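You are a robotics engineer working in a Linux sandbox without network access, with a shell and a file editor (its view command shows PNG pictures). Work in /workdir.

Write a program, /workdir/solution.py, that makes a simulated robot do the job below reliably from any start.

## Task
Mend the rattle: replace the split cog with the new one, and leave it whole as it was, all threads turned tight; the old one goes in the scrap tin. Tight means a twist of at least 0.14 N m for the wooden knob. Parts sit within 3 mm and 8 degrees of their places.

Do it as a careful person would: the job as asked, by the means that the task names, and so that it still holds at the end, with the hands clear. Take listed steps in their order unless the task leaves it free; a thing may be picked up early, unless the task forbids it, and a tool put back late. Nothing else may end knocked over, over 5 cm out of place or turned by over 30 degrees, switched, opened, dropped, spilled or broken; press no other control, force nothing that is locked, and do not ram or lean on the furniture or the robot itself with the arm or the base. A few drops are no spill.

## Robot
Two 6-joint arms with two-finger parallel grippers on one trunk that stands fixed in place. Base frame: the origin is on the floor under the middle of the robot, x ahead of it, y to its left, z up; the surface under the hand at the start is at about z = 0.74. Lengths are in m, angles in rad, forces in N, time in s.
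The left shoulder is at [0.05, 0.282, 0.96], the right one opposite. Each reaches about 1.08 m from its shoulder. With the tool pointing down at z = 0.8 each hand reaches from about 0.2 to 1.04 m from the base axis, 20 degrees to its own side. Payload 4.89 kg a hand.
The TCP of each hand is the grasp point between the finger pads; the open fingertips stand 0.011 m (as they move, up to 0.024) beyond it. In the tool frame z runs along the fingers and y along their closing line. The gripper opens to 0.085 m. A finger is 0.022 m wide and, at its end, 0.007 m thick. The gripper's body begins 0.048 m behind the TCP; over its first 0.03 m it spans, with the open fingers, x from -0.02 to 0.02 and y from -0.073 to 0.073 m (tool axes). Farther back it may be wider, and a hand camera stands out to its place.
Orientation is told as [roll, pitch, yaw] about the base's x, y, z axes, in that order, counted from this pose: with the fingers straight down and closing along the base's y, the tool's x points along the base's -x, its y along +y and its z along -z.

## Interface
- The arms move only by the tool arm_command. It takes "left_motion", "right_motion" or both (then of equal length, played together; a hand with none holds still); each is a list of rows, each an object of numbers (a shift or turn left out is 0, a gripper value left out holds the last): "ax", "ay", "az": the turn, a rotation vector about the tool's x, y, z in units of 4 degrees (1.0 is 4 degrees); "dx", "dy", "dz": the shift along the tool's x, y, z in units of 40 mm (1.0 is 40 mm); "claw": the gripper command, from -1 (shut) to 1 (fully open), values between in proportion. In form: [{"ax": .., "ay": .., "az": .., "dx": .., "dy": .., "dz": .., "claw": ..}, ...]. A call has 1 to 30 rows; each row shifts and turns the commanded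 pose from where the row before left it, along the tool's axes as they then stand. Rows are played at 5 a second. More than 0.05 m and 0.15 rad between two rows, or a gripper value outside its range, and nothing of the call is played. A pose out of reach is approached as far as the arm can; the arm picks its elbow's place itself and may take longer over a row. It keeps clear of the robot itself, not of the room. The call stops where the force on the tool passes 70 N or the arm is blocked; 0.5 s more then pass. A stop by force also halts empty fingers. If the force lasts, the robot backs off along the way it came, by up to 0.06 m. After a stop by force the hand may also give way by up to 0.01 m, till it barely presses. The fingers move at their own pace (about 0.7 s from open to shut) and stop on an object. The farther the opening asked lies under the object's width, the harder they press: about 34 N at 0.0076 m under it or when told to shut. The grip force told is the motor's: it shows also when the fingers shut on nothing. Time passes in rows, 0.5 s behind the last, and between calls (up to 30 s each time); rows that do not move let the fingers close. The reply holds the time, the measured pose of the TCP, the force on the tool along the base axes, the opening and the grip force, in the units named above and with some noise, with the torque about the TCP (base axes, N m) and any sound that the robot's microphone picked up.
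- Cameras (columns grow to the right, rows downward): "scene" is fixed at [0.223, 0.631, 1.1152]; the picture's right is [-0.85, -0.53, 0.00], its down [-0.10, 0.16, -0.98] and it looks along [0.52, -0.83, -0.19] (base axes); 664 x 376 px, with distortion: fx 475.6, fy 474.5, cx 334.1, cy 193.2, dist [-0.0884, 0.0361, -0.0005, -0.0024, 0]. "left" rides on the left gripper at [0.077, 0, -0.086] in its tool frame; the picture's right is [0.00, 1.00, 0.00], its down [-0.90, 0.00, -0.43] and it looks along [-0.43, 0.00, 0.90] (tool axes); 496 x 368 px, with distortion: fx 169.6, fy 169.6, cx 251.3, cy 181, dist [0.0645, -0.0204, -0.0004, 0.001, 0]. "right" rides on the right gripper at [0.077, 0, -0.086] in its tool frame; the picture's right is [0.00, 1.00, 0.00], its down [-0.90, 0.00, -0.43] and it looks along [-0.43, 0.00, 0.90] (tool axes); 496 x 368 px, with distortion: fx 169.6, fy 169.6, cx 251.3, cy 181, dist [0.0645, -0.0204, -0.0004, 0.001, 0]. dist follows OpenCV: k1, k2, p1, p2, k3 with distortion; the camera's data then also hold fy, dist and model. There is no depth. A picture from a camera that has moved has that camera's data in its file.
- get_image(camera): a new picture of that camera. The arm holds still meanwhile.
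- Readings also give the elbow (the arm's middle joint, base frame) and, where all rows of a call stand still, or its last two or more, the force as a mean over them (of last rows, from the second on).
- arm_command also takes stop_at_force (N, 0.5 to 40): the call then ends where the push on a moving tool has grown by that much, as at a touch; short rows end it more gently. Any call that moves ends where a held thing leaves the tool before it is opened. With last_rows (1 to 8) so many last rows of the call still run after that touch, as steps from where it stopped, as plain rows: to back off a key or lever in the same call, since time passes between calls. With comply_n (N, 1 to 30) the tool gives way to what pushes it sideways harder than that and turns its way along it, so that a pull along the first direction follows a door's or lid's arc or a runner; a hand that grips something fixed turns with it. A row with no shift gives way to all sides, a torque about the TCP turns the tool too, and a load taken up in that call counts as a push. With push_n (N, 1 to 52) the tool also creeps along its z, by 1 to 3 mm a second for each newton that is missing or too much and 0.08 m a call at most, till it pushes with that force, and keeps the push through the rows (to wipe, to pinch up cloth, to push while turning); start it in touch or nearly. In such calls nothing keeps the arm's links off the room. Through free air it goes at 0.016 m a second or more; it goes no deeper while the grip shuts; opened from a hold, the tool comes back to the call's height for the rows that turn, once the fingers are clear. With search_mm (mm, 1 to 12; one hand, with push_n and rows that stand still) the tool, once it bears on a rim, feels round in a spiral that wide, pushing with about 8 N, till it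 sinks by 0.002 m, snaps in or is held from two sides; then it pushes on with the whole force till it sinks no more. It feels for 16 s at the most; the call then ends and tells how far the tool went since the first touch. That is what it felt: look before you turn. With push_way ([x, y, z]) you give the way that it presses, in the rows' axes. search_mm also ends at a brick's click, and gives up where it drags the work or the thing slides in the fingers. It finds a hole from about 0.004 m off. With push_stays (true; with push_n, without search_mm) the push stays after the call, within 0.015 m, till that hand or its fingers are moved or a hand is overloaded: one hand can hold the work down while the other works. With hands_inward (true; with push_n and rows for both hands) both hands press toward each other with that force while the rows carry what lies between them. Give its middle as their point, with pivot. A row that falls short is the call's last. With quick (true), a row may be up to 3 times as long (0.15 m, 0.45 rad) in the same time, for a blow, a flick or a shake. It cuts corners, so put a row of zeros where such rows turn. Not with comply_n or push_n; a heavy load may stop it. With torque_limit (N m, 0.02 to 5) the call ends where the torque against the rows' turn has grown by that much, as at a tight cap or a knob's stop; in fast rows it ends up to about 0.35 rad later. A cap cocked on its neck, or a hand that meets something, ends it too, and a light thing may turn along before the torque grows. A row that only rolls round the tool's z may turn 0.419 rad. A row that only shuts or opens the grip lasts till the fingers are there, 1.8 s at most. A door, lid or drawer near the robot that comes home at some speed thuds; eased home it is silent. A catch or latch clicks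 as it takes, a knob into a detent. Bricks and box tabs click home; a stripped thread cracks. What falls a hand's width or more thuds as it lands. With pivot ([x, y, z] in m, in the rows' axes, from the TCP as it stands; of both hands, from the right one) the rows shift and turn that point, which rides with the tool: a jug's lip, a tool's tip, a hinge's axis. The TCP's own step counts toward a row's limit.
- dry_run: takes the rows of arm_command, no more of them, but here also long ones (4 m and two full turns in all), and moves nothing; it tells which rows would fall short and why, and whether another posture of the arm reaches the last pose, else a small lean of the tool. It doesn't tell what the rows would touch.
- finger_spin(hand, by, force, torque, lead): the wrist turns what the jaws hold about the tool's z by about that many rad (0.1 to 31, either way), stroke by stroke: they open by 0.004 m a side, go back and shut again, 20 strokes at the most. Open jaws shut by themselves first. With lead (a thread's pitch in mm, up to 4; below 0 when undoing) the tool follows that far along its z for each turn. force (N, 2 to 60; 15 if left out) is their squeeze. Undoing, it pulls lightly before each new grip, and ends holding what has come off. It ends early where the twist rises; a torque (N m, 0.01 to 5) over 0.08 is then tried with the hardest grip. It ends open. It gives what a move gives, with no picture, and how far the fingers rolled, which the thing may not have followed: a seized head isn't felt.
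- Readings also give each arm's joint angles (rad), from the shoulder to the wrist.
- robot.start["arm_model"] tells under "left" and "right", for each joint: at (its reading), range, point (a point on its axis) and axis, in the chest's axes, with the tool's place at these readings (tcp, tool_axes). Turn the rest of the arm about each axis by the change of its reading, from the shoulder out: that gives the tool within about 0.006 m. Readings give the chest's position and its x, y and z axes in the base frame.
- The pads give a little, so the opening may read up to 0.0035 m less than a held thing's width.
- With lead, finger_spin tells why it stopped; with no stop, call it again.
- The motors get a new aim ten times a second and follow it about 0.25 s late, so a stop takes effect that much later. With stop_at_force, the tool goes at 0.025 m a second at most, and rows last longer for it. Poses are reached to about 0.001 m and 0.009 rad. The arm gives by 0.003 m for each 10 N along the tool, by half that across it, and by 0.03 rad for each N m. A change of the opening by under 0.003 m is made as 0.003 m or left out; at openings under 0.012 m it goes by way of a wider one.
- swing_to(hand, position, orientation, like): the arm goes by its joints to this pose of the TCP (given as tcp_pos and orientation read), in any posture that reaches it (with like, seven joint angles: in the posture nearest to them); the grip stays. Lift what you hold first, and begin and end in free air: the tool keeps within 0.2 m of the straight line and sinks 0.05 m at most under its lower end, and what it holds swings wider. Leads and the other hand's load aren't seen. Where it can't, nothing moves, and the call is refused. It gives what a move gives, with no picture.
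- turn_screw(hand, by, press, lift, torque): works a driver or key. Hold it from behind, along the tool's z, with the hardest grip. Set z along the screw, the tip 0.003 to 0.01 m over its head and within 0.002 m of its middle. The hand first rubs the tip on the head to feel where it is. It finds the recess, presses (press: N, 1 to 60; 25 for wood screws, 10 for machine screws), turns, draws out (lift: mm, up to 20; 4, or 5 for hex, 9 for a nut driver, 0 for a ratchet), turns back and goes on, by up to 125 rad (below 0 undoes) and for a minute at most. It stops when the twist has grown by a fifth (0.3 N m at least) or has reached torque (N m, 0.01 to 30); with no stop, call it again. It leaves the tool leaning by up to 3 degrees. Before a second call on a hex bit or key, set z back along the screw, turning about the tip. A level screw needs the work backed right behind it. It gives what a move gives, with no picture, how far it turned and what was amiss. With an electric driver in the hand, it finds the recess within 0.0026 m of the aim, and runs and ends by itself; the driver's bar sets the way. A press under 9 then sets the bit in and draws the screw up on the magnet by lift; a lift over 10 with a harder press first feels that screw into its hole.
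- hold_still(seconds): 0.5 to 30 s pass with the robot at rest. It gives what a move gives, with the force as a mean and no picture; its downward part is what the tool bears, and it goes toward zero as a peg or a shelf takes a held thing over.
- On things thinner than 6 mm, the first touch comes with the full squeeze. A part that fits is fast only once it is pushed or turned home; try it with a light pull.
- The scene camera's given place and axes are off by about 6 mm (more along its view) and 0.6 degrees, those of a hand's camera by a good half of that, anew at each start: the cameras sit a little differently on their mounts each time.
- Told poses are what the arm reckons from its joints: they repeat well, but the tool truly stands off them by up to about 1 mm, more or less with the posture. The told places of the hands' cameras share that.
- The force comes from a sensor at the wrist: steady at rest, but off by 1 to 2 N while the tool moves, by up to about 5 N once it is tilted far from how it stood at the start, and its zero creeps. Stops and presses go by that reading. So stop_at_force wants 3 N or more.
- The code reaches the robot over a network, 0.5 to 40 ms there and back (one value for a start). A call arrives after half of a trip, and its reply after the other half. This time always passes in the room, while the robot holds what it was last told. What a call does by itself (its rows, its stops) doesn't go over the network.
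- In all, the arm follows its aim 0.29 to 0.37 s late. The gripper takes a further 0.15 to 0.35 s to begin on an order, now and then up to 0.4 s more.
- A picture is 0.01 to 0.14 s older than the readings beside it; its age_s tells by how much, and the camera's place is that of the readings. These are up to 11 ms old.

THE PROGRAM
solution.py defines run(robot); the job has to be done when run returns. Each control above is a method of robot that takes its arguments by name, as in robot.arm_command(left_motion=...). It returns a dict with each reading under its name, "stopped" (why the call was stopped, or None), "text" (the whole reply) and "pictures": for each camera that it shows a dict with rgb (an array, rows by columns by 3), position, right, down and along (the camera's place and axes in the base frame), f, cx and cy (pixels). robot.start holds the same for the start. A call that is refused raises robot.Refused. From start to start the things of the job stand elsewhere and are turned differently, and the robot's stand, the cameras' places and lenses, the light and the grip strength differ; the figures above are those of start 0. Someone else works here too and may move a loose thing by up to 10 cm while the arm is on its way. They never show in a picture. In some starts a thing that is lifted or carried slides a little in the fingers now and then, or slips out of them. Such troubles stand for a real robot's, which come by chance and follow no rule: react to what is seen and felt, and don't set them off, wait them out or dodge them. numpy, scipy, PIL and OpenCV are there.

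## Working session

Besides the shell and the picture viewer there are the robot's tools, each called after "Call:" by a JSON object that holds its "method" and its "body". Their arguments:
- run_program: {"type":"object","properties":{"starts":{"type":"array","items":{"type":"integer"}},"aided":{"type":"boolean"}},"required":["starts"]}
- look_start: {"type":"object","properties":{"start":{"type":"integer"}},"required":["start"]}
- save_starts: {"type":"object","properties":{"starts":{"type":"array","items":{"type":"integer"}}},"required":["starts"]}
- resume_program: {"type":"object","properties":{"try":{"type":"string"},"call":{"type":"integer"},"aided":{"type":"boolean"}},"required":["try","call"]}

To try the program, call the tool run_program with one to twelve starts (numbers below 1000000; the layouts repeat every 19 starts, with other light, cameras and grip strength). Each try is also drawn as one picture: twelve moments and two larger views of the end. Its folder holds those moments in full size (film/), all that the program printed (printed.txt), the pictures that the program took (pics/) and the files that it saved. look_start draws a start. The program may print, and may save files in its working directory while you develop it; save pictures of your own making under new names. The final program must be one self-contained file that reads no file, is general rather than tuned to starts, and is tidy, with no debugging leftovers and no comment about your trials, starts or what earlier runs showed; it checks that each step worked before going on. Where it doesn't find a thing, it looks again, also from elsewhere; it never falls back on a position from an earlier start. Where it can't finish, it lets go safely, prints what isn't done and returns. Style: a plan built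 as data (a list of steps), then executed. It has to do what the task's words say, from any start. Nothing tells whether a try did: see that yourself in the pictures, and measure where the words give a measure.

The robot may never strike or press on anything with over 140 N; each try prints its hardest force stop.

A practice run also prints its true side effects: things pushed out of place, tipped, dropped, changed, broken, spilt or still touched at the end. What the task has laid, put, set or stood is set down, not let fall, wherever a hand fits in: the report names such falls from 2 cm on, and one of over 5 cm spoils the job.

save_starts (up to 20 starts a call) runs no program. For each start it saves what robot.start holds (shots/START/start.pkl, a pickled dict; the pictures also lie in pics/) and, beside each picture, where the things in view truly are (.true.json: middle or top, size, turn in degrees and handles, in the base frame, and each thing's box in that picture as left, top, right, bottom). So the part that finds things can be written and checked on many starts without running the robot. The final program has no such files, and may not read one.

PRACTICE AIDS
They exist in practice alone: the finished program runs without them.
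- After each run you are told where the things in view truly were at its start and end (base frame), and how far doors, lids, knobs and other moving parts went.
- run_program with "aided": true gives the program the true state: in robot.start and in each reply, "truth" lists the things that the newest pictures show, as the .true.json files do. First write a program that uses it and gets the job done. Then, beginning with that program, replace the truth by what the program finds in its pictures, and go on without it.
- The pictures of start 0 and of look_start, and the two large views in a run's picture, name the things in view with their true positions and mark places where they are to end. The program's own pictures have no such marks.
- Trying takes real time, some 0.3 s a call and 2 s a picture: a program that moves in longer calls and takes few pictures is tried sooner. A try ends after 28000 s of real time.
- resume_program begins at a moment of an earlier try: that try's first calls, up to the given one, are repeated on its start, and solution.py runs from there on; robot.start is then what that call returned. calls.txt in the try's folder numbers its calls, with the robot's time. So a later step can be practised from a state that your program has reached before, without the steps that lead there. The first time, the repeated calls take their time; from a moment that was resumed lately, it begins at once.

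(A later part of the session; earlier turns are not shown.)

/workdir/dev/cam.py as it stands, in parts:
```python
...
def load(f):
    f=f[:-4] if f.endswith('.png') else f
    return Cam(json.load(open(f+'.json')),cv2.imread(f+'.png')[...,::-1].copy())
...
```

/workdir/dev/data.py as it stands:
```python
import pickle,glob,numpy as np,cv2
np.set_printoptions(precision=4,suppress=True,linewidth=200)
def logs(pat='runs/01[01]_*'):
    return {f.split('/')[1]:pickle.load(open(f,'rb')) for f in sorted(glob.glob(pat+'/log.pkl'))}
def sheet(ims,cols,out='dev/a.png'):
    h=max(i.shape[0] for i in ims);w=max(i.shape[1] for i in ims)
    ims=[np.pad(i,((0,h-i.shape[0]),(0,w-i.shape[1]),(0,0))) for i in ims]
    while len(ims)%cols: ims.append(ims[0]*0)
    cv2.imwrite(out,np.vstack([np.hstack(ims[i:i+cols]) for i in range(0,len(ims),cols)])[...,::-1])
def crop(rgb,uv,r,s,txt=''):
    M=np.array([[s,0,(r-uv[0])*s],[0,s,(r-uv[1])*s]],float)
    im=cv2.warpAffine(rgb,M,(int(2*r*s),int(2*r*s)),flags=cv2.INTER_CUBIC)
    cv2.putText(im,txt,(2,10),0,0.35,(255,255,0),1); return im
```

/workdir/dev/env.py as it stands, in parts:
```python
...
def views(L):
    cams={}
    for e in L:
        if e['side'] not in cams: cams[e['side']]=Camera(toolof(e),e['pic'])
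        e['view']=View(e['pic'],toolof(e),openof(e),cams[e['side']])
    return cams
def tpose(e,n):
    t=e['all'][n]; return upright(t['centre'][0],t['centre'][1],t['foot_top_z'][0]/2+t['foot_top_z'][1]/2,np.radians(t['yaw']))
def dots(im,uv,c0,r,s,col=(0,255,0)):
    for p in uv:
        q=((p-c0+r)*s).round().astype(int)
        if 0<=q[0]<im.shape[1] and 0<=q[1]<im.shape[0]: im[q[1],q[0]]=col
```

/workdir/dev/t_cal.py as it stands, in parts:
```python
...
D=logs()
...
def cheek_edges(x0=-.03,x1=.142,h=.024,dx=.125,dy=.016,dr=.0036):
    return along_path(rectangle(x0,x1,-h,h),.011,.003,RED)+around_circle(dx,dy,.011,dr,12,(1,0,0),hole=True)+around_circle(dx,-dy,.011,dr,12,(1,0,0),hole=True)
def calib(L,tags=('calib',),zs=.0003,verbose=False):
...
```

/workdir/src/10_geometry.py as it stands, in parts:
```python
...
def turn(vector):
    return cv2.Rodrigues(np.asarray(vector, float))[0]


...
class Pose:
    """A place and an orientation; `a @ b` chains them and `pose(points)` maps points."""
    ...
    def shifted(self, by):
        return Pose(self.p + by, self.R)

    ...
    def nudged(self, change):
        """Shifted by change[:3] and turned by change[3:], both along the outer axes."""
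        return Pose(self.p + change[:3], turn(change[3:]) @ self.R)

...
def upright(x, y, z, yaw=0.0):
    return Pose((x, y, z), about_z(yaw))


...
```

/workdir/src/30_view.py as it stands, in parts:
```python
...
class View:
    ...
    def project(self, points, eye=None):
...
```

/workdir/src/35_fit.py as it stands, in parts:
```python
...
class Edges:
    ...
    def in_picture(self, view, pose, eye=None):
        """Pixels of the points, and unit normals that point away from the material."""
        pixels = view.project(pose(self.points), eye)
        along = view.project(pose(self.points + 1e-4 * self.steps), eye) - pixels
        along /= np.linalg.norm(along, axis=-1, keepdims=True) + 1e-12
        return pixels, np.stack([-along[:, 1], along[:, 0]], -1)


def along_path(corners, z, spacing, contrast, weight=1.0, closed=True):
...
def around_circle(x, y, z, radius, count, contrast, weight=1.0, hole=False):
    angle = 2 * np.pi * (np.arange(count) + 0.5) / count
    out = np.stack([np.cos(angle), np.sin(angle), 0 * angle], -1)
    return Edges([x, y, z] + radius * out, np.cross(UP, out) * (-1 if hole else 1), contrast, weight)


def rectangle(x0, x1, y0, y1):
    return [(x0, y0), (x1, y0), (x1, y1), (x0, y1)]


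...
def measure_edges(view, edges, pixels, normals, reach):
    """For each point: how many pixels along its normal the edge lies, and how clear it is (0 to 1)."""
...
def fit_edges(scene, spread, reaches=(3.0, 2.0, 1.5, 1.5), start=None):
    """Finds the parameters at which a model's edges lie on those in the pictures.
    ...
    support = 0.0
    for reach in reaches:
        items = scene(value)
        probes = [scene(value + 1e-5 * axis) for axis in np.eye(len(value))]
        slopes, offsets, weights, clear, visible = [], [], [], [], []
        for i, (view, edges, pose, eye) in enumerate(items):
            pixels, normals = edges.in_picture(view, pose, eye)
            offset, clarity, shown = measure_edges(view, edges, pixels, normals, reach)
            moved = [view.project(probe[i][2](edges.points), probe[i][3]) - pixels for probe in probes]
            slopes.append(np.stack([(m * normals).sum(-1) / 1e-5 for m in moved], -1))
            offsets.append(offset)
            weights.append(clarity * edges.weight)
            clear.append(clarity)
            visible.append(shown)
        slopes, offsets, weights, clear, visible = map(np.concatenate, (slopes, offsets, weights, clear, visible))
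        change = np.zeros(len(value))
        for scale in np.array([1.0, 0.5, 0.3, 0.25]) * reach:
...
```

View /workdir/dev/a.png

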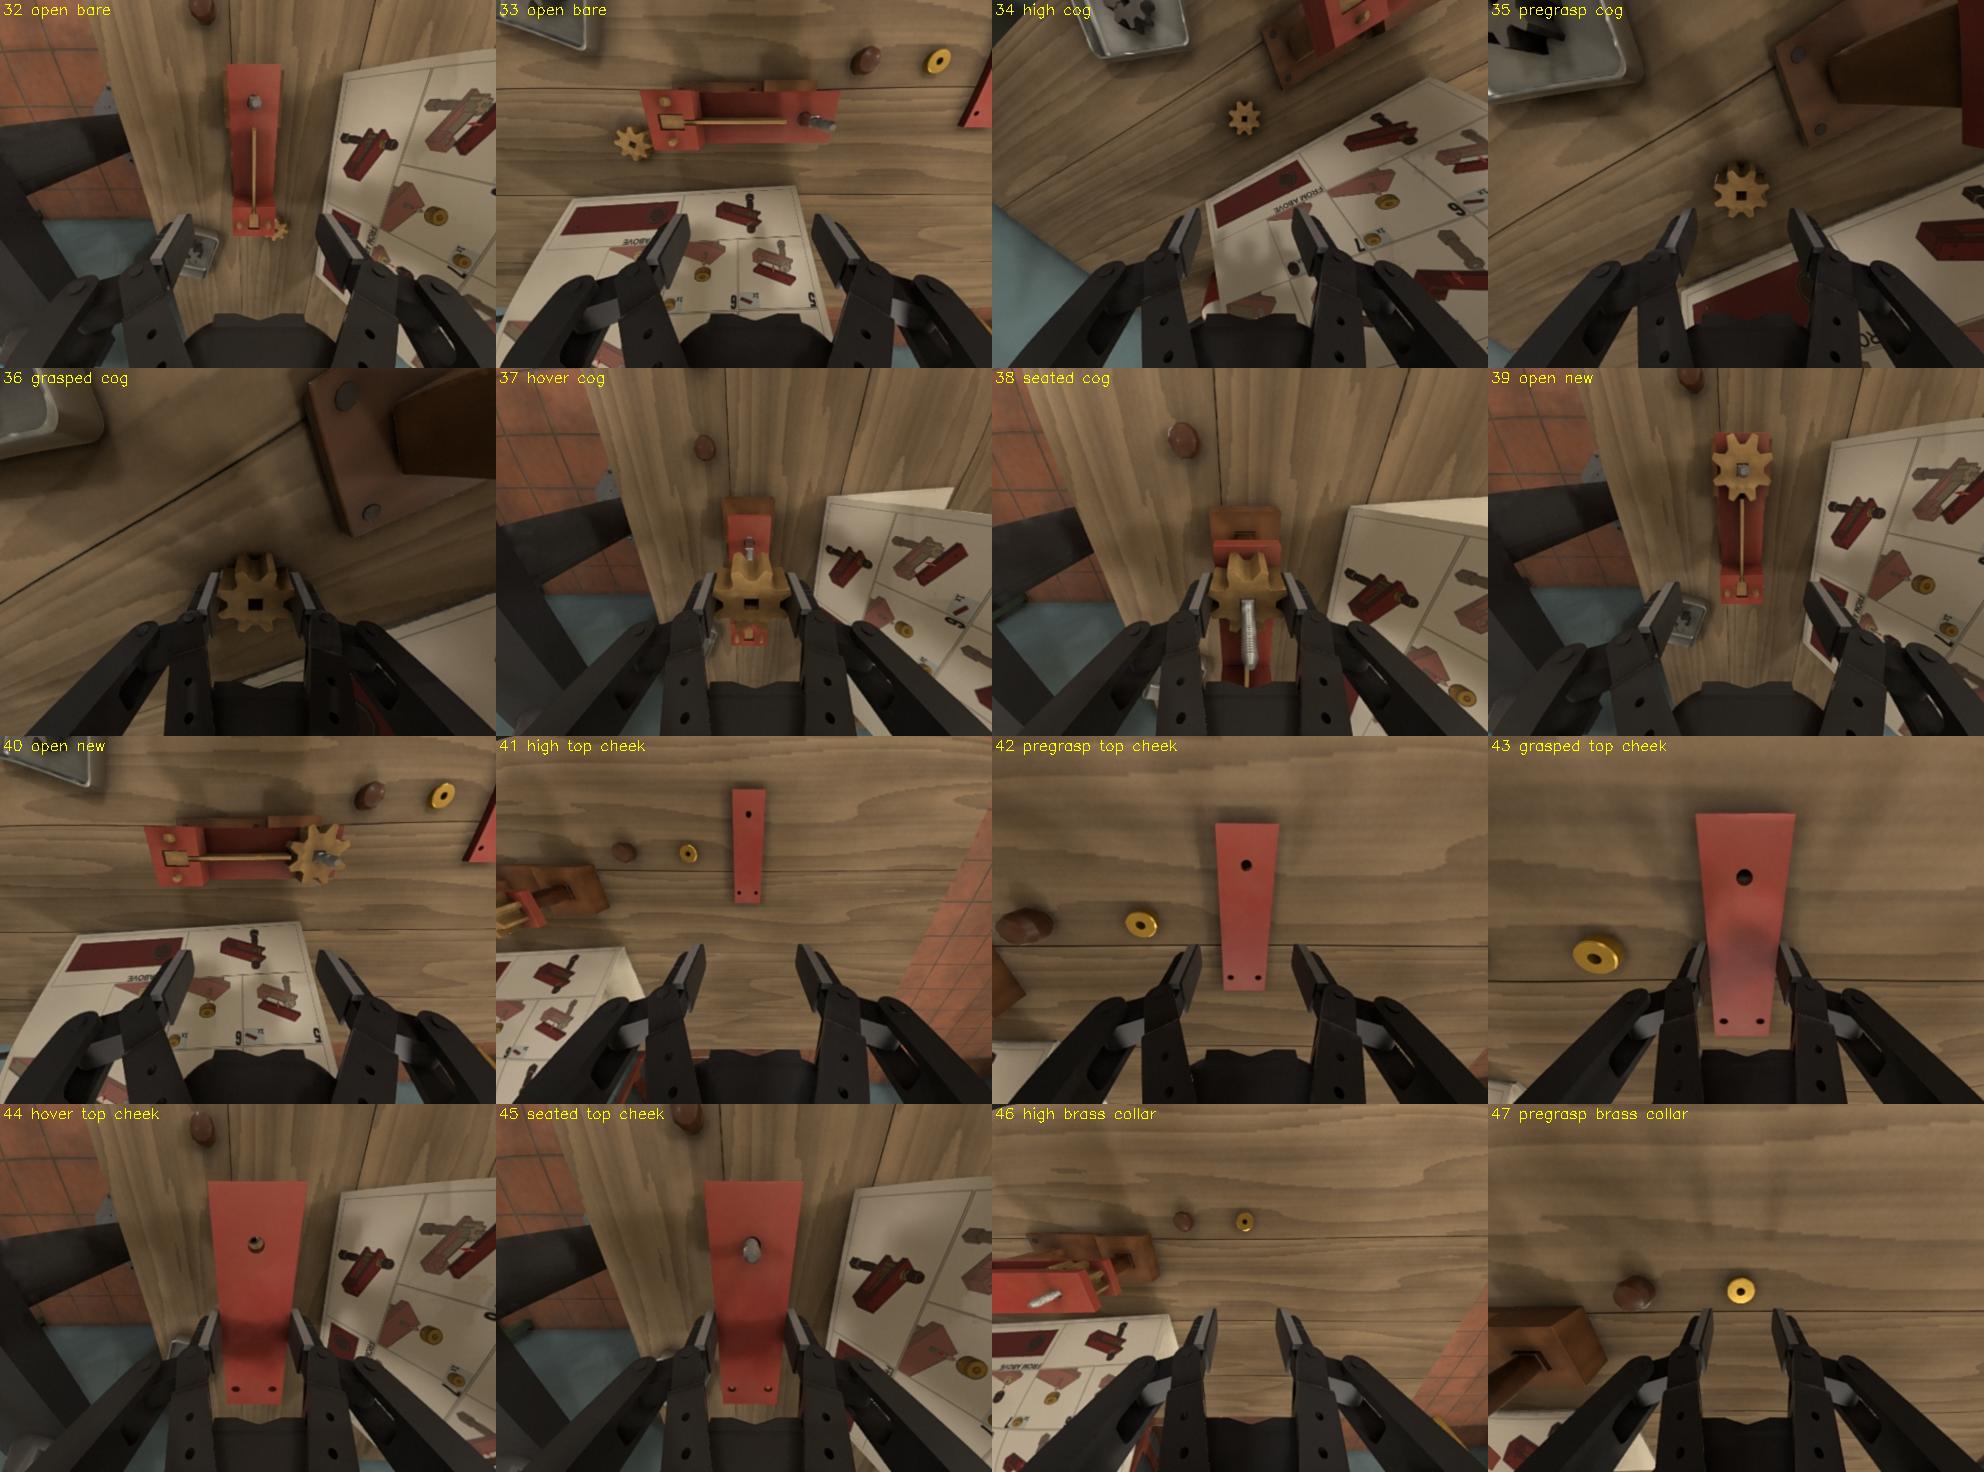

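```bash
cd /workdir; grep -h touch runs/01[01]_*/printed.txt; cat > dev/t_z.py <<'EOF'
import sys;sys.path.insert(0,'dev')
from t_cal import *
ims=[]
for k in ['011_start5','010_start2','011_start0']:
    L=D[k]; views(L); v,s,m,P=calib(L); L[4]['view'].camera.mount=m
    for i in (5,6):
        vw=L[i]['view']; E=cheek_edges()
        c=vw.project(P([.11 if i==5 else 0,0,.011])); im=crop(L[i]['pic']['rgb'],c,50,6,k)
        dots(im,vw.project(P(E.points)),c,50,6); ims.append(im)
sheet(ims,3)
EOF
python dev/t_z.py
```

```text
touch [0.6498 0.1383 0.9139] 0.0213
touch [0.7004 0.0881 0.9135] 0.0209
touch [0.5502 0.0878 0.9135] 0.0218
touch [0.7002 0.0378 0.9131] 0.0208
touch [0.65   0.1384 0.9134] 0.0207
touch [0.7    0.0887 0.9133] 0.0216
touch [0.7506 0.1391 0.9139] 0.0208
touch [0.6002 0.0886 0.9141] 0.0217
touch [0.7504 0.1383 0.9136] 0.0212
```

View /workdir/dev/a.png

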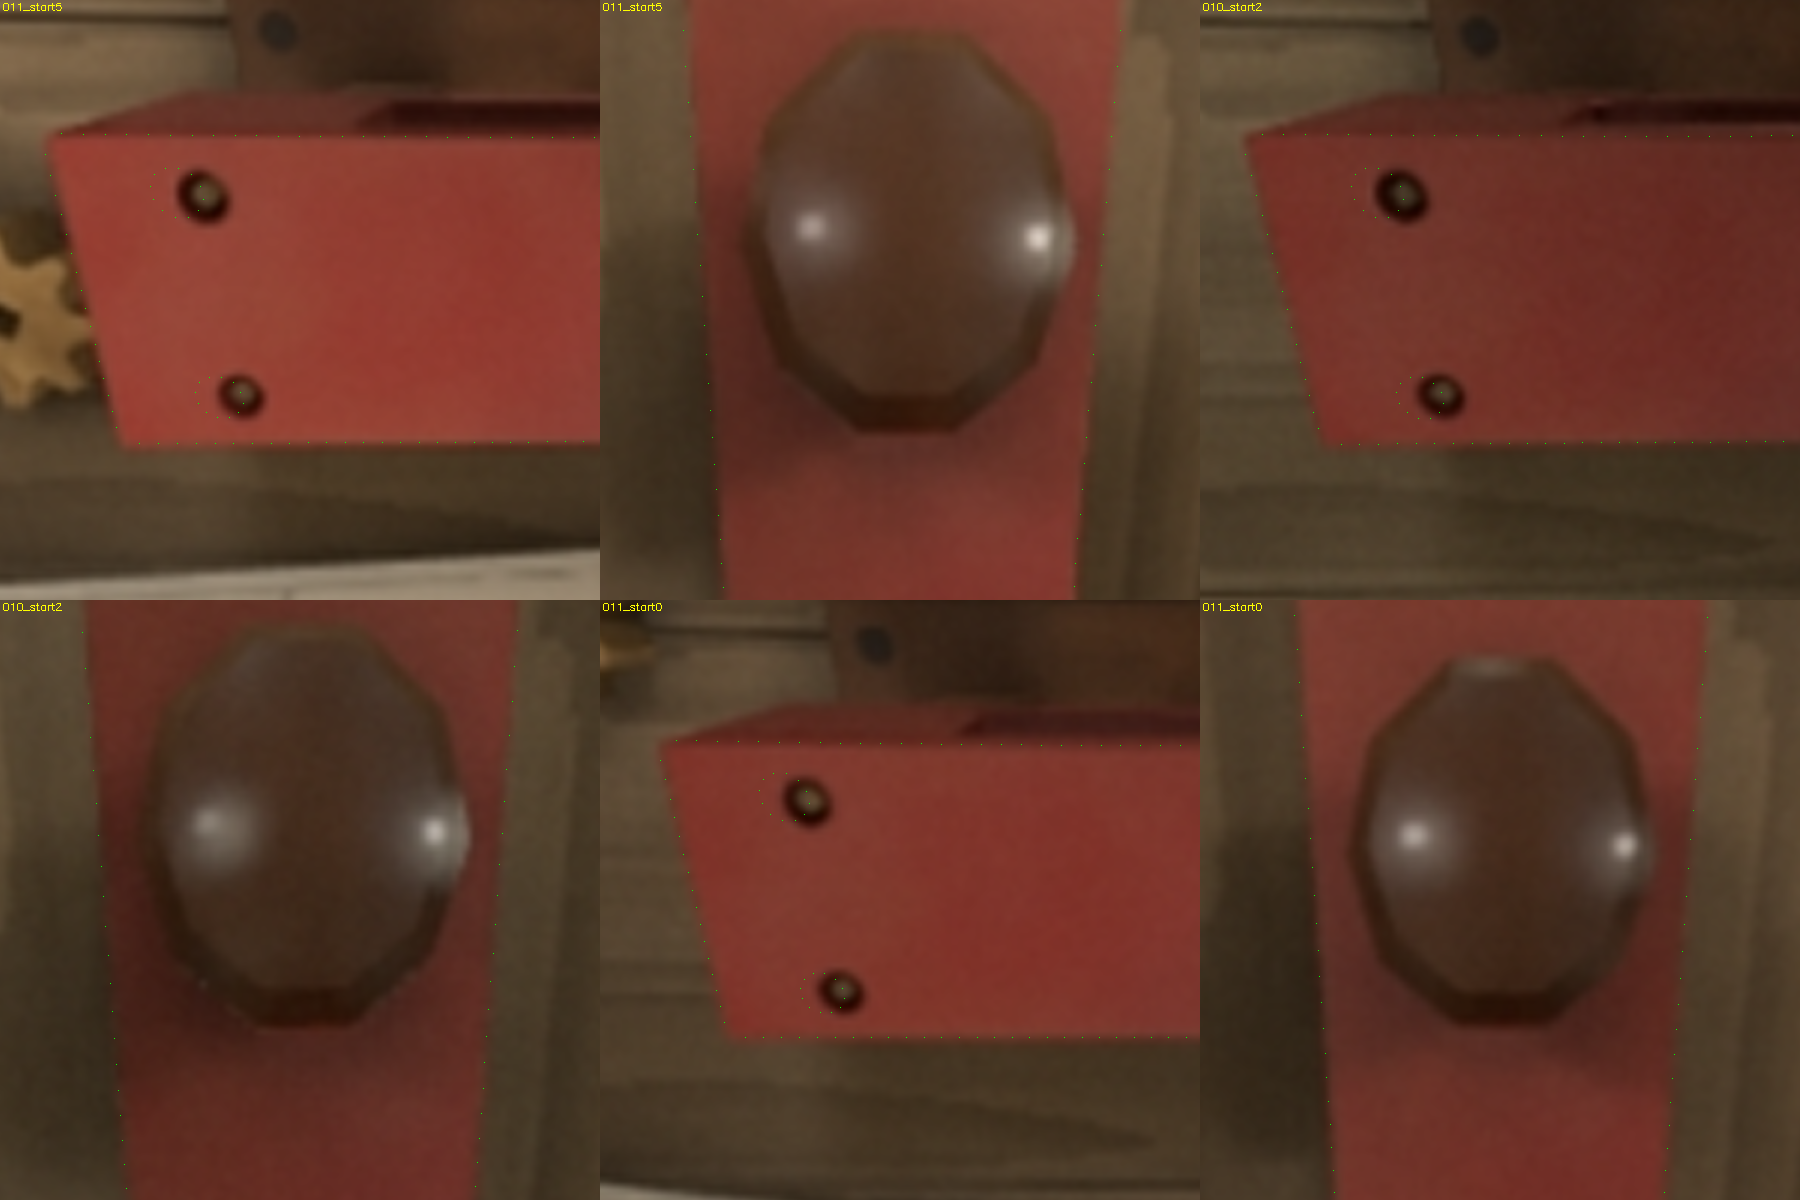

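```bash
cd /workdir; sed -i 's/moved = \[view.project(probe\[i\]\[2\](edges.points), probe\[i\]\[3\]) - pixels for probe in probes\]/moved = [view.project(probe[i][2](probe[i][1].points), probe[i][3]) - pixels for probe in probes]/' src/35_fit.py
cat > dev/t_cal.py <<'EOF'
import sys;sys.path.insert(0,'dev')
from env import *
D=logs()
RED=(1.0,-.5,0)
def cheek_edges(x0=-.03,x1=.142,h=.024,dx=.122,dy=.016,dr=.0033):
    e=along_path(rectangle(-.03,.142,-.024,.024),.011,.003,RED)
    p=e.points; p[:,0]=x0+(p[:,0]+.03)*(x1-x0)/.172; p[:,1]*=h/.024
    return e+around_circle(dx,dy,.011,dr,12,(1,0,0),hole=True)+around_circle(dx,-dy,.011,dr,12,(1,0,0),hole=True)
def calib(L,tags=('calib',),zs=.0003,geo=1e-6,verbose=False):
    es=[e for e in L if e['tag'] in tags]; cam=es[0]['view'].camera; m0=cam.mount
    t=tpose(es[0],'rattle handle'); P0=upright(t.p[0],t.p[1],.877,-QUARTER)
    def scene(v):
        pose=P0.nudged([*v[:3],0,0,v[3]]); m=m0.nudged(v[4:10]); E=cheek_edges(-.03-v[10],.142+v[10],.024+v[11],.122+v[12],.016+v[13],.0033+v[14])
        return [(e['view'],E,pose,e['view'].tool@m) for e in es]
    v,s=fit_edges(scene,[.005,.005,zs,.05]+[.004]*3+[.008]*3+[geo]*5,(8,6,4,3,2,1.5,1.5))
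    if verbose:
        for vw,E,pose,eye in scene(v):
            px,n=E.in_picture(vw,pose,eye); o,c,sh=measure_edges(vw,E,px,n,2)
            print(np.round([np.median(o[a:b][c[a:b]>.25]) if (c[a:b]>.25).any() else 9 for a,b in[(0,57),(57,73),(73,130),(130,146),(146,158),(158,170)]],2))
    return v,s,m0.nudged(v[4:10]),P0.nudged([*v[:3],0,0,v[3]])
if __name__=='__main__':
  for k,L in D.items():
    views(L); t=L[4]['all']; print(t['top cheek']['foot_top_z'],t['rattle frame']['yaw'],t['top cheek']['centre'])
    for geo in(1e-6,.002):
        v,s,m,P=calib(L,geo=geo,verbose=k=='011_start5'); print(k,np.round(v*1000,1),round(s,2))
EOF
python dev/t_cal.py
```

```text
[0.877, 0.891] -90.0 [0.65, 0.139, 0.884]
010_start10 [ -0.3  -1.1   0.    2.2  -0.2   1.7   6.4 -13.3  -8.8  -0.1   0.    0.   -0.   -0.    0. ] 0.82
010_start10 [ -0.3  -1.1   0.    2.1  -0.    1.8   6.  -13.1  -9.5  -0.4   0.2   0.1   0.   -0.4   0.4] 0.85
[0.877, 0.891] -90.0 [0.7, 0.089, 0.884]
010_start13 [-0.5 -0.4 -0.  -0.5  0.5  1.4 -1.2 -0.2 -5.3 -1.3 -0.   0.  -0.  -0.   0. ] 0.87
010_start13 [-0.5 -0.4 -0.  -0.5  0.6  1.5 -1.5  0.3 -5.9 -1.4  0.2  0.1 -0.3 -0.4  0.4] 0.91
[0.877, 0.891] -90.0 [0.55, 0.089, 0.884]
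010_start2 [-0.6  0.4  0.   3.8  0.5 -0.9  2.4 -4.3 -3.8  0.8  0.  -0.  -0.  -0.   0. ] 0.85
010_start2 [-0.6  0.4  0.   3.6  0.7 -0.8  2.  -3.8 -4.2  0.9  0.2  0.  -0.1 -0.4  0.4] 0.89
[0.877, 0.891] -90.0 [0.7, 0.039, 0.884]
011_start0 [ 1.1 -0.3 -0.  -2.8  1.3 -1.6 -4.9 -7.8 -0.3  0.4  0.  -0.  -0.  -0.   0. ] 0.86
011_start0 [ 1.1 -0.3 -0.  -2.8  1.4 -1.6 -4.7 -7.7 -0.4  0.2 -0.1 -0.  -0.4 -0.4  0.4] 0.9
[0.877, 0.891] -90.0 [0.65, 0.139, 0.884]
011_start12 [-0.7  1.  -0.  -0.8  2.1 -0.6 -2.1 -3.3  1.6  0.5 -0.   0.  -0.  -0.   0. ] 0.83
011_start12 [-0.7  0.9 -0.  -0.8  2.  -0.6 -2.  -3.2  2.1  0.6 -0.2  0.  -0.3 -0.5  0.3] 0.88
[0.877, 0.891] -90.0 [0.7, 0.089, 0.884]
011_start15 [ 0.9 -0.7  0.   4.8 -1.7 -0.   4.9 -5.4  7.8  1.   0.   0.  -0.  -0.   0. ] 0.83
011_start15 [ 1.  -0.8  0.   4.7 -1.2  0.2  3.6 -4.   6.6  1.1  0.8  0.3  0.3 -0.3  0.4] 0.88
[0.877, 0.891] -90.0 [0.75, 0.139, 0.884]
011_start18 [ 0.8  1.2 -0.  -5.8  4.   0.3 -0.9  0.9 -7.2 -1.7 -0.   0.  -0.  -0.   0. ] 0.86
011_start18 [ 0.8  1.2 -0.  -6.2  4.   0.3 -0.7  0.5 -7.5 -1.6 -0.3  0.1 -0.2 -0.4  0.4] 0.89
[0.877, 0.891] -90.0 [0.6, 0.089, 0.884]
[ 0.11  0.06 -0.05 -0.17 -0.7  -0.38]
[ 0.03 -0.25  0.07 -0.37 -0.33 -0.5 ]
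[-0.03  0.63  0.02  0.03 -0.5  -0.6 ]
[-0.04  0.06 -0.03  0.14 -0.47 -0.4 ]
011_start5 [ 0.1  0.6  0.   0.4  2.  -2.7  3.6 -7.4 -7.8  1.4  0.   0.  -0.  -0.   0. ] 0.86
[ 0.08  0.15 -0.04 -0.12 -0.49 -0.11]
[ 0.02 -0.31  0.05 -0.43 -0.11 -0.05]
[-0.04  0.6  -0.02 -0.07  0.02 -0.19]
[-0.09 -0.01 -0.03  0.11  0.1   0.03]
011_start5 [ 0.1  0.6  0.  -0.2  1.8 -2.6  4.  -7.3 -7.2  2.1 -0.2 -0.  -0.3 -0.4  0.3] 0.89
[0.877, 0.891] -90.0 [0.75, 0.139, 0.884]
011_start9 [ 0.5 -1.2 -0.  -0.1  0.1 -2.6 -3.1 -2.  -5.9 -1.   0.  -0.  -0.   0.   0. ] 0.89
011_start9 [ 0.4 -1.2 -0.   0.4  0.1 -2.5 -2.9 -1.1 -5.9 -1.7 -0.  -0.  -0.3 -0.3  0.4] 0.92
```

```bash
cd /workdir; python - <<'EOF'
import sys;sys.path.insert(0,'dev')
from data import *
L=pickle.load(open('runs/011_start5/log.pkl','rb'))
for i in (4,42,56):
    print(L[i]['tag'])
    for n,t in L[i]['all'].items(): print('  ',n,t['centre'],t['size'],t['foot_top_z'],t['yaw'],{k:v for k,v in t.items() if k not in('centre','size','foot_top_z','yaw','name','box')})
EOF
```

```text
calib
   rattle frame [0.6, 0.089, 0.864] [0.172, 0.048, 0.048] [0.84, 0.888] -90.0 {'tilt': 0}
   rattle tongue [0.6, 0.068, 0.863] [0.11, 0.012, 0.025] [0.851, 0.876] -90.0 {'tilt': 0}
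   cog [0.646, -0.09, 0.753] [0.05, 0.05, 0.026] [0.74, 0.766] -118.0 {'tilt': 0}
   top cheek [0.6, 0.089, 0.884] [0.172, 0.048, 0.011] [0.877, 0.891] -90.0 {'tilt': 1}
   brass collar [0.6, 0.145, 0.893] [0.028, 0.028, 0.01] [0.888, 0.899] -90.0 {'tilt': 1}
   wooden knob [0.6, 0.145, 0.914] [0.032, 0.032, 0.027] [0.901, 0.928] -90.0 {'tilt': 0}
   split cog [0.6, 0.145, 0.864] [0.05, 0.05, 0.026] [0.851, 0.877] -90.0 {'tilt': 0}
   rattle handle [0.6, 0.145, 0.831] [0.034, 0.033, 0.163] [0.75, 0.913] -90.0 {'tilt': 0}
   scrap tin [0.464, -0.155, 0.754] [0.13, 0.1, 0.028] [0.74, 0.768] 70.0 {'tilt': 0}
   leaflet [0.836, -0.025, 0.873] [0.42, 0.193, 0.265] [0.74, 1.005] -87.0 {'tilt': 0}
pregrasp top cheek
   rattle frame [0.6, 0.089, 0.864] [0.172, 0.048, 0.048] [0.84, 0.888] -90.0 {'tilt': 0}
   rattle tongue [0.6, 0.067, 0.863] [0.11, 0.012, 0.025] [0.851, 0.876] -90.0 {'tilt': 0}
   cog [0.6, 0.145, 0.864] [0.05, 0.05, 0.026] [0.851, 0.877] -180.0 {'tilt': 0}
   top cheek [0.54, 0.445, 0.745] [0.172, 0.048, 0.011] [0.74, 0.751] 0.0 {'tilt': 0}
   brass collar [0.54, 0.345, 0.745] [0.028, 0.028, 0.01] [0.74, 0.75] 0.0 {'tilt': 0}
   wooden knob [0.539, 0.245, 0.753] [0.032, 0.032, 0.027] [0.74, 0.767] -90.0 {'tilt': 0}
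   split cog [0.464, -0.155, 0.757] [0.05, 0.05, 0.026] [0.744, 0.77] -90.0 {'tilt': 0}
   rattle handle [0.6, 0.145, 0.831] [0.034, 0.033, 0.163] [0.75, 0.913] -89.0 {'tilt': 0}
   scrap tin [0.464, -0.155, 0.754] [0.13, 0.1, 0.028] [0.74, 0.768] 70.0 {'tilt': 0}
   leaflet [0.836, -0.025, 0.873] [0.42, 0.193, 0.265] [0.74, 1.005] -87.0 {'tilt': 0}
   glue pan [1.01, -0.4, 0.786] [0.251, 0.105, 0.093] [0.74, 0.833] -82.0 {'tilt': 0}
end
   rattle frame [0.6, 0.089, 0.864] [0.172, 0.048, 0.048] [0.84, 0.888] -90.0 {'tilt': 0}
   rattle tongue [0.6, 0.067, 0.863] [0.11, 0.012, 0.025] [0.851, 0.876] -90.0 {'tilt': 0}
   cog [0.6, 0.145, 0.864] [0.05, 0.05, 0.026] [0.851, 0.877] -180.0 {'tilt': 0}
   top cheek [0.601, 0.089, 0.884] [0.172, 0.048, 0.011] [0.877, 0.891] -90.0 {'tilt': 1}
   brass collar [0.6, 0.144, 0.893] [0.028, 0.028, 0.01] [0.888, 0.899] -83.0 {'tilt': 1}
   wooden knob [0.6, 0.145, 0.914] [0.032, 0.032, 0.027] [0.901, 0.928] 4.0 {'tilt': 0}
   split cog [0.464, -0.155, 0.757] [0.05, 0.05, 0.026] [0.744, 0.77] -90.0 {'tilt': 0}
   rattle handle [0.6, 0.145, 0.831] [0.034, 0.033, 0.163] [0.75, 0.913] -88.0 {'tilt': 0}
   scrap tin [0.464, -0.155, 0.754] [0.13, 0.1, 0.028] [0.74, 0.768] 70.0 {'tilt': 0}
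   leaflet [0.836, -0.025, 0.873] [0.42, 0.193, 0.265] [0.74, 1.005] -87.0 {'tilt': 0}
   glue pan [1.01, -0.4, 0.786] [0.251, 0.105, 0.093] [0.74, 0.833] -82.0 {'tilt': 0}
```

```bash
cd /workdir; python - <<'EOF'
import re
s=open('dev/t_cal.py').read()
s=s.replace("P0=upright(t.p[0],t.p[1],.877,-QUARTER)","P0=upright(t.p[0],t.p[1],.8774,-QUARTER)@Pose(R=turn([0,-.017,0]))")
s=s.replace("dy=.016,dr=.0033","dy=.0156,dr=.0037").replace(".016+v[13],.0033+v[14]",".0156+v[13],.0037+v[14]")
s=s.replace("pose=P0.nudged([*v[:3],0,0,v[3]]);","pose=P0.nudged([*v[:3],v[15],0,v[3]]);").replace("[geo]*5,","[geo]*5+[geo*5],")
s=s.replace("; t=L[4]['all']; print(t['top cheek']['foot_top_z'],t['rattle frame']['yaw'],t['top cheek']['centre'])","")
open('dev/t_cal.py','w').write(s)
EOF
python dev/t_cal.py
```

```text
010_start10 [ -0.2  -0.8   0.    0.4  -0.4   1.8   4.7 -13.1  -8.3  -0.1  -0.    0.   -0.   -0.   -0.   -0. ] 0.86
010_start10 [ -0.2  -0.7   0.    0.5  -0.2   1.7   4.  -13.4  -9.2  -0.4   0.2   0.1   0.3  -0.1  -0.1  -2.7] 0.87
010_start13 [-0.4 -0.1 -0.  -2.8  0.2  1.8 -2.7  1.7 -4.5  0.4  0.   0.  -0.  -0.   0.  -0. ] 0.91
010_start13 [-0.4 -0.1 -0.  -2.4  0.4  1.9 -3.1  2.  -5.  -0.1  0.2  0.1 -0.1 -0.  -0.   0.5] 0.91
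010_start2 [-0.5  0.8  0.   2.5  0.1 -0.8  0.8 -3.9 -2.4  1.5  0.  -0.  -0.  -0.  -0.   0. ] 0.87
010_start2 [-0.5  0.8  0.   2.5  0.4 -0.8  0.6 -3.7 -3.3  1.6  0.3  0.1  0.1 -0.  -0.   2.6] 0.87
011_start0 [ 1.2  0.  -0.  -5.   1.2 -1.2 -6.4 -5.6 -0.1  1.   0.   0.  -0.  -0.   0.   0. ] 0.9
011_start0 [ 1.2 -0.  -0.  -4.8  1.1 -1.3 -6.  -5.9  0.4  0.9 -0.2 -0.  -0.3 -0.1 -0.   2.4] 0.9
011_start12 [-0.6  1.3 -0.  -2.   1.7 -0.5 -3.8 -2.3  3.   1.3 -0.   0.  -0.  -0.  -0.   0. ] 0.9
011_start12 [-0.6  1.2 -0.  -1.9  1.6 -0.4 -3.9 -2.1  3.5  1.3 -0.1  0.1 -0.1 -0.1 -0.1 -0.1] 0.89
011_start15 [ 1.1 -0.3  0.   2.9 -1.9  0.3  3.4 -3.3  8.5  2.1 -0.   0.  -0.  -0.  -0.   0. ] 0.88
011_start15 [ 1.  -0.4  0.   3.  -1.4  0.2  2.  -4.   7.2  1.9  0.8  0.3  0.6  0.1 -0.   0.8] 0.89
011_start18 [ 0.9  1.4 -0.  -8.2  3.8  0.7 -2.4  2.8 -6.8 -0.4 -0.   0.  -0.  -0.  -0.   0. ] 0.89
011_start18 [ 0.9  1.5 -0.  -7.7  3.8  0.5 -2.4  2.  -6.9 -1.  -0.2  0.1  0.  -0.1 -0.  -0.3] 0.9
[ 0.15  0.29 -0.04 -0.25 -0.42  0.03]
[-0.04 -0.45  0.11  0.19  0.05 -0.02]
[ 0.03  0.14 -0.01  0.03  0.04 -0.12]
[-0.04  0.02 -0.06  0.69  0.27  0.19]
011_start5 [ 0.3  0.9  0.  -2.8  1.9 -2.3  2.1 -5.7 -7.2  3.4  0.  -0.  -0.  -0.  -0.   0. ] 0.89
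[ 0.14  0.37 -0.02 -0.2  -0.43 -0.02]
[-0.02 -0.48  0.08  0.17 -0.07 -0.07]
[ 0.03  0.13 -0.01  0.01 -0.03 -0.17]
[-0.04 -0.01 -0.06  0.67  0.12  0.02]
011_start5 [ 0.3  0.8  0.  -2.7  1.7 -2.3  2.5 -5.6 -6.7  3.3 -0.2 -0.1 -0.2 -0.1 -0.1  1.5] 0.89
011_start9 [ 0.6 -0.9 -0.  -1.7  0.  -2.2 -4.6  0.4 -5.7 -0.3  0.  -0.  -0.   0.   0.   0. ] 0.93
011_start9 [ 0.5 -0.9 -0.  -1.4 -0.1 -2.3 -4.4 -0.1 -5.3 -0.4 -0.  -0.  -0.1  0.   0.   1.6] 0.93
```

```bash
cd /workdir; cat > dev/caldata.py <<'EOF'
from t_cal import *
OFF={}
for k,L in D.items():
    views(L); v,s,m,P=calib(L); L[4]['view'].camera.mount=m; OFF[k]=np.array([v[0],v[1],0])
def rect(vw,pose,z,xr,yr,res,raw=None):
    xs=np.arange(xr[0],xr[1],res)+res/2; ys=np.arange(yr[1],yr[0],-res)-res/2
    G=np.stack([*np.meshgrid(xs,ys),np.full((len(ys),len(xs)),z)],-1)
    px=vw.project(pose(G)).astype(np.float32)
    return cv2.remap(raw,px,None,cv2.INTER_CUBIC)
def foot(e,n,k):
    t=e['all'][n]; return upright(t['centre'][0],t['centre'][1],t['foot_top_z'][0],np.radians(t['yaw'])).shifted(OFF[k])
EOF
cat > dev/t_z.py <<'EOF'
import sys;sys.path.insert(0,'dev')
from caldata import *
ims=[]
for k in ['011_start5','010_start2','011_start0','011_start9']:
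    L=D[k]
    for tag,n,z in[('pregrasp cog','cog',.026),('grasped cog','cog',.026),('pregrasp brass collar','brass collar',.01),('pregrasp wooden knob','wooden knob',.02)]:
        e=[e for e in L if e['tag']==tag][-1]
        im=rect(e['view'],foot(e,n,k),z,(-.035,.035),(-.035,.035),.00016,e['pic']['rgb']); im=np.clip(im*1.5,0,255).astype(np.uint8)
        for i in range(-3,4):
            for j in range(-3,4): cv2.circle(im,(int(219+i*62.5),int(219+j*62.5)),1,(0,255,0),-1)
        ims.append(im)
sheet(ims,4)
EOF
python dev/t_z.py
```

```text
(no output)
```

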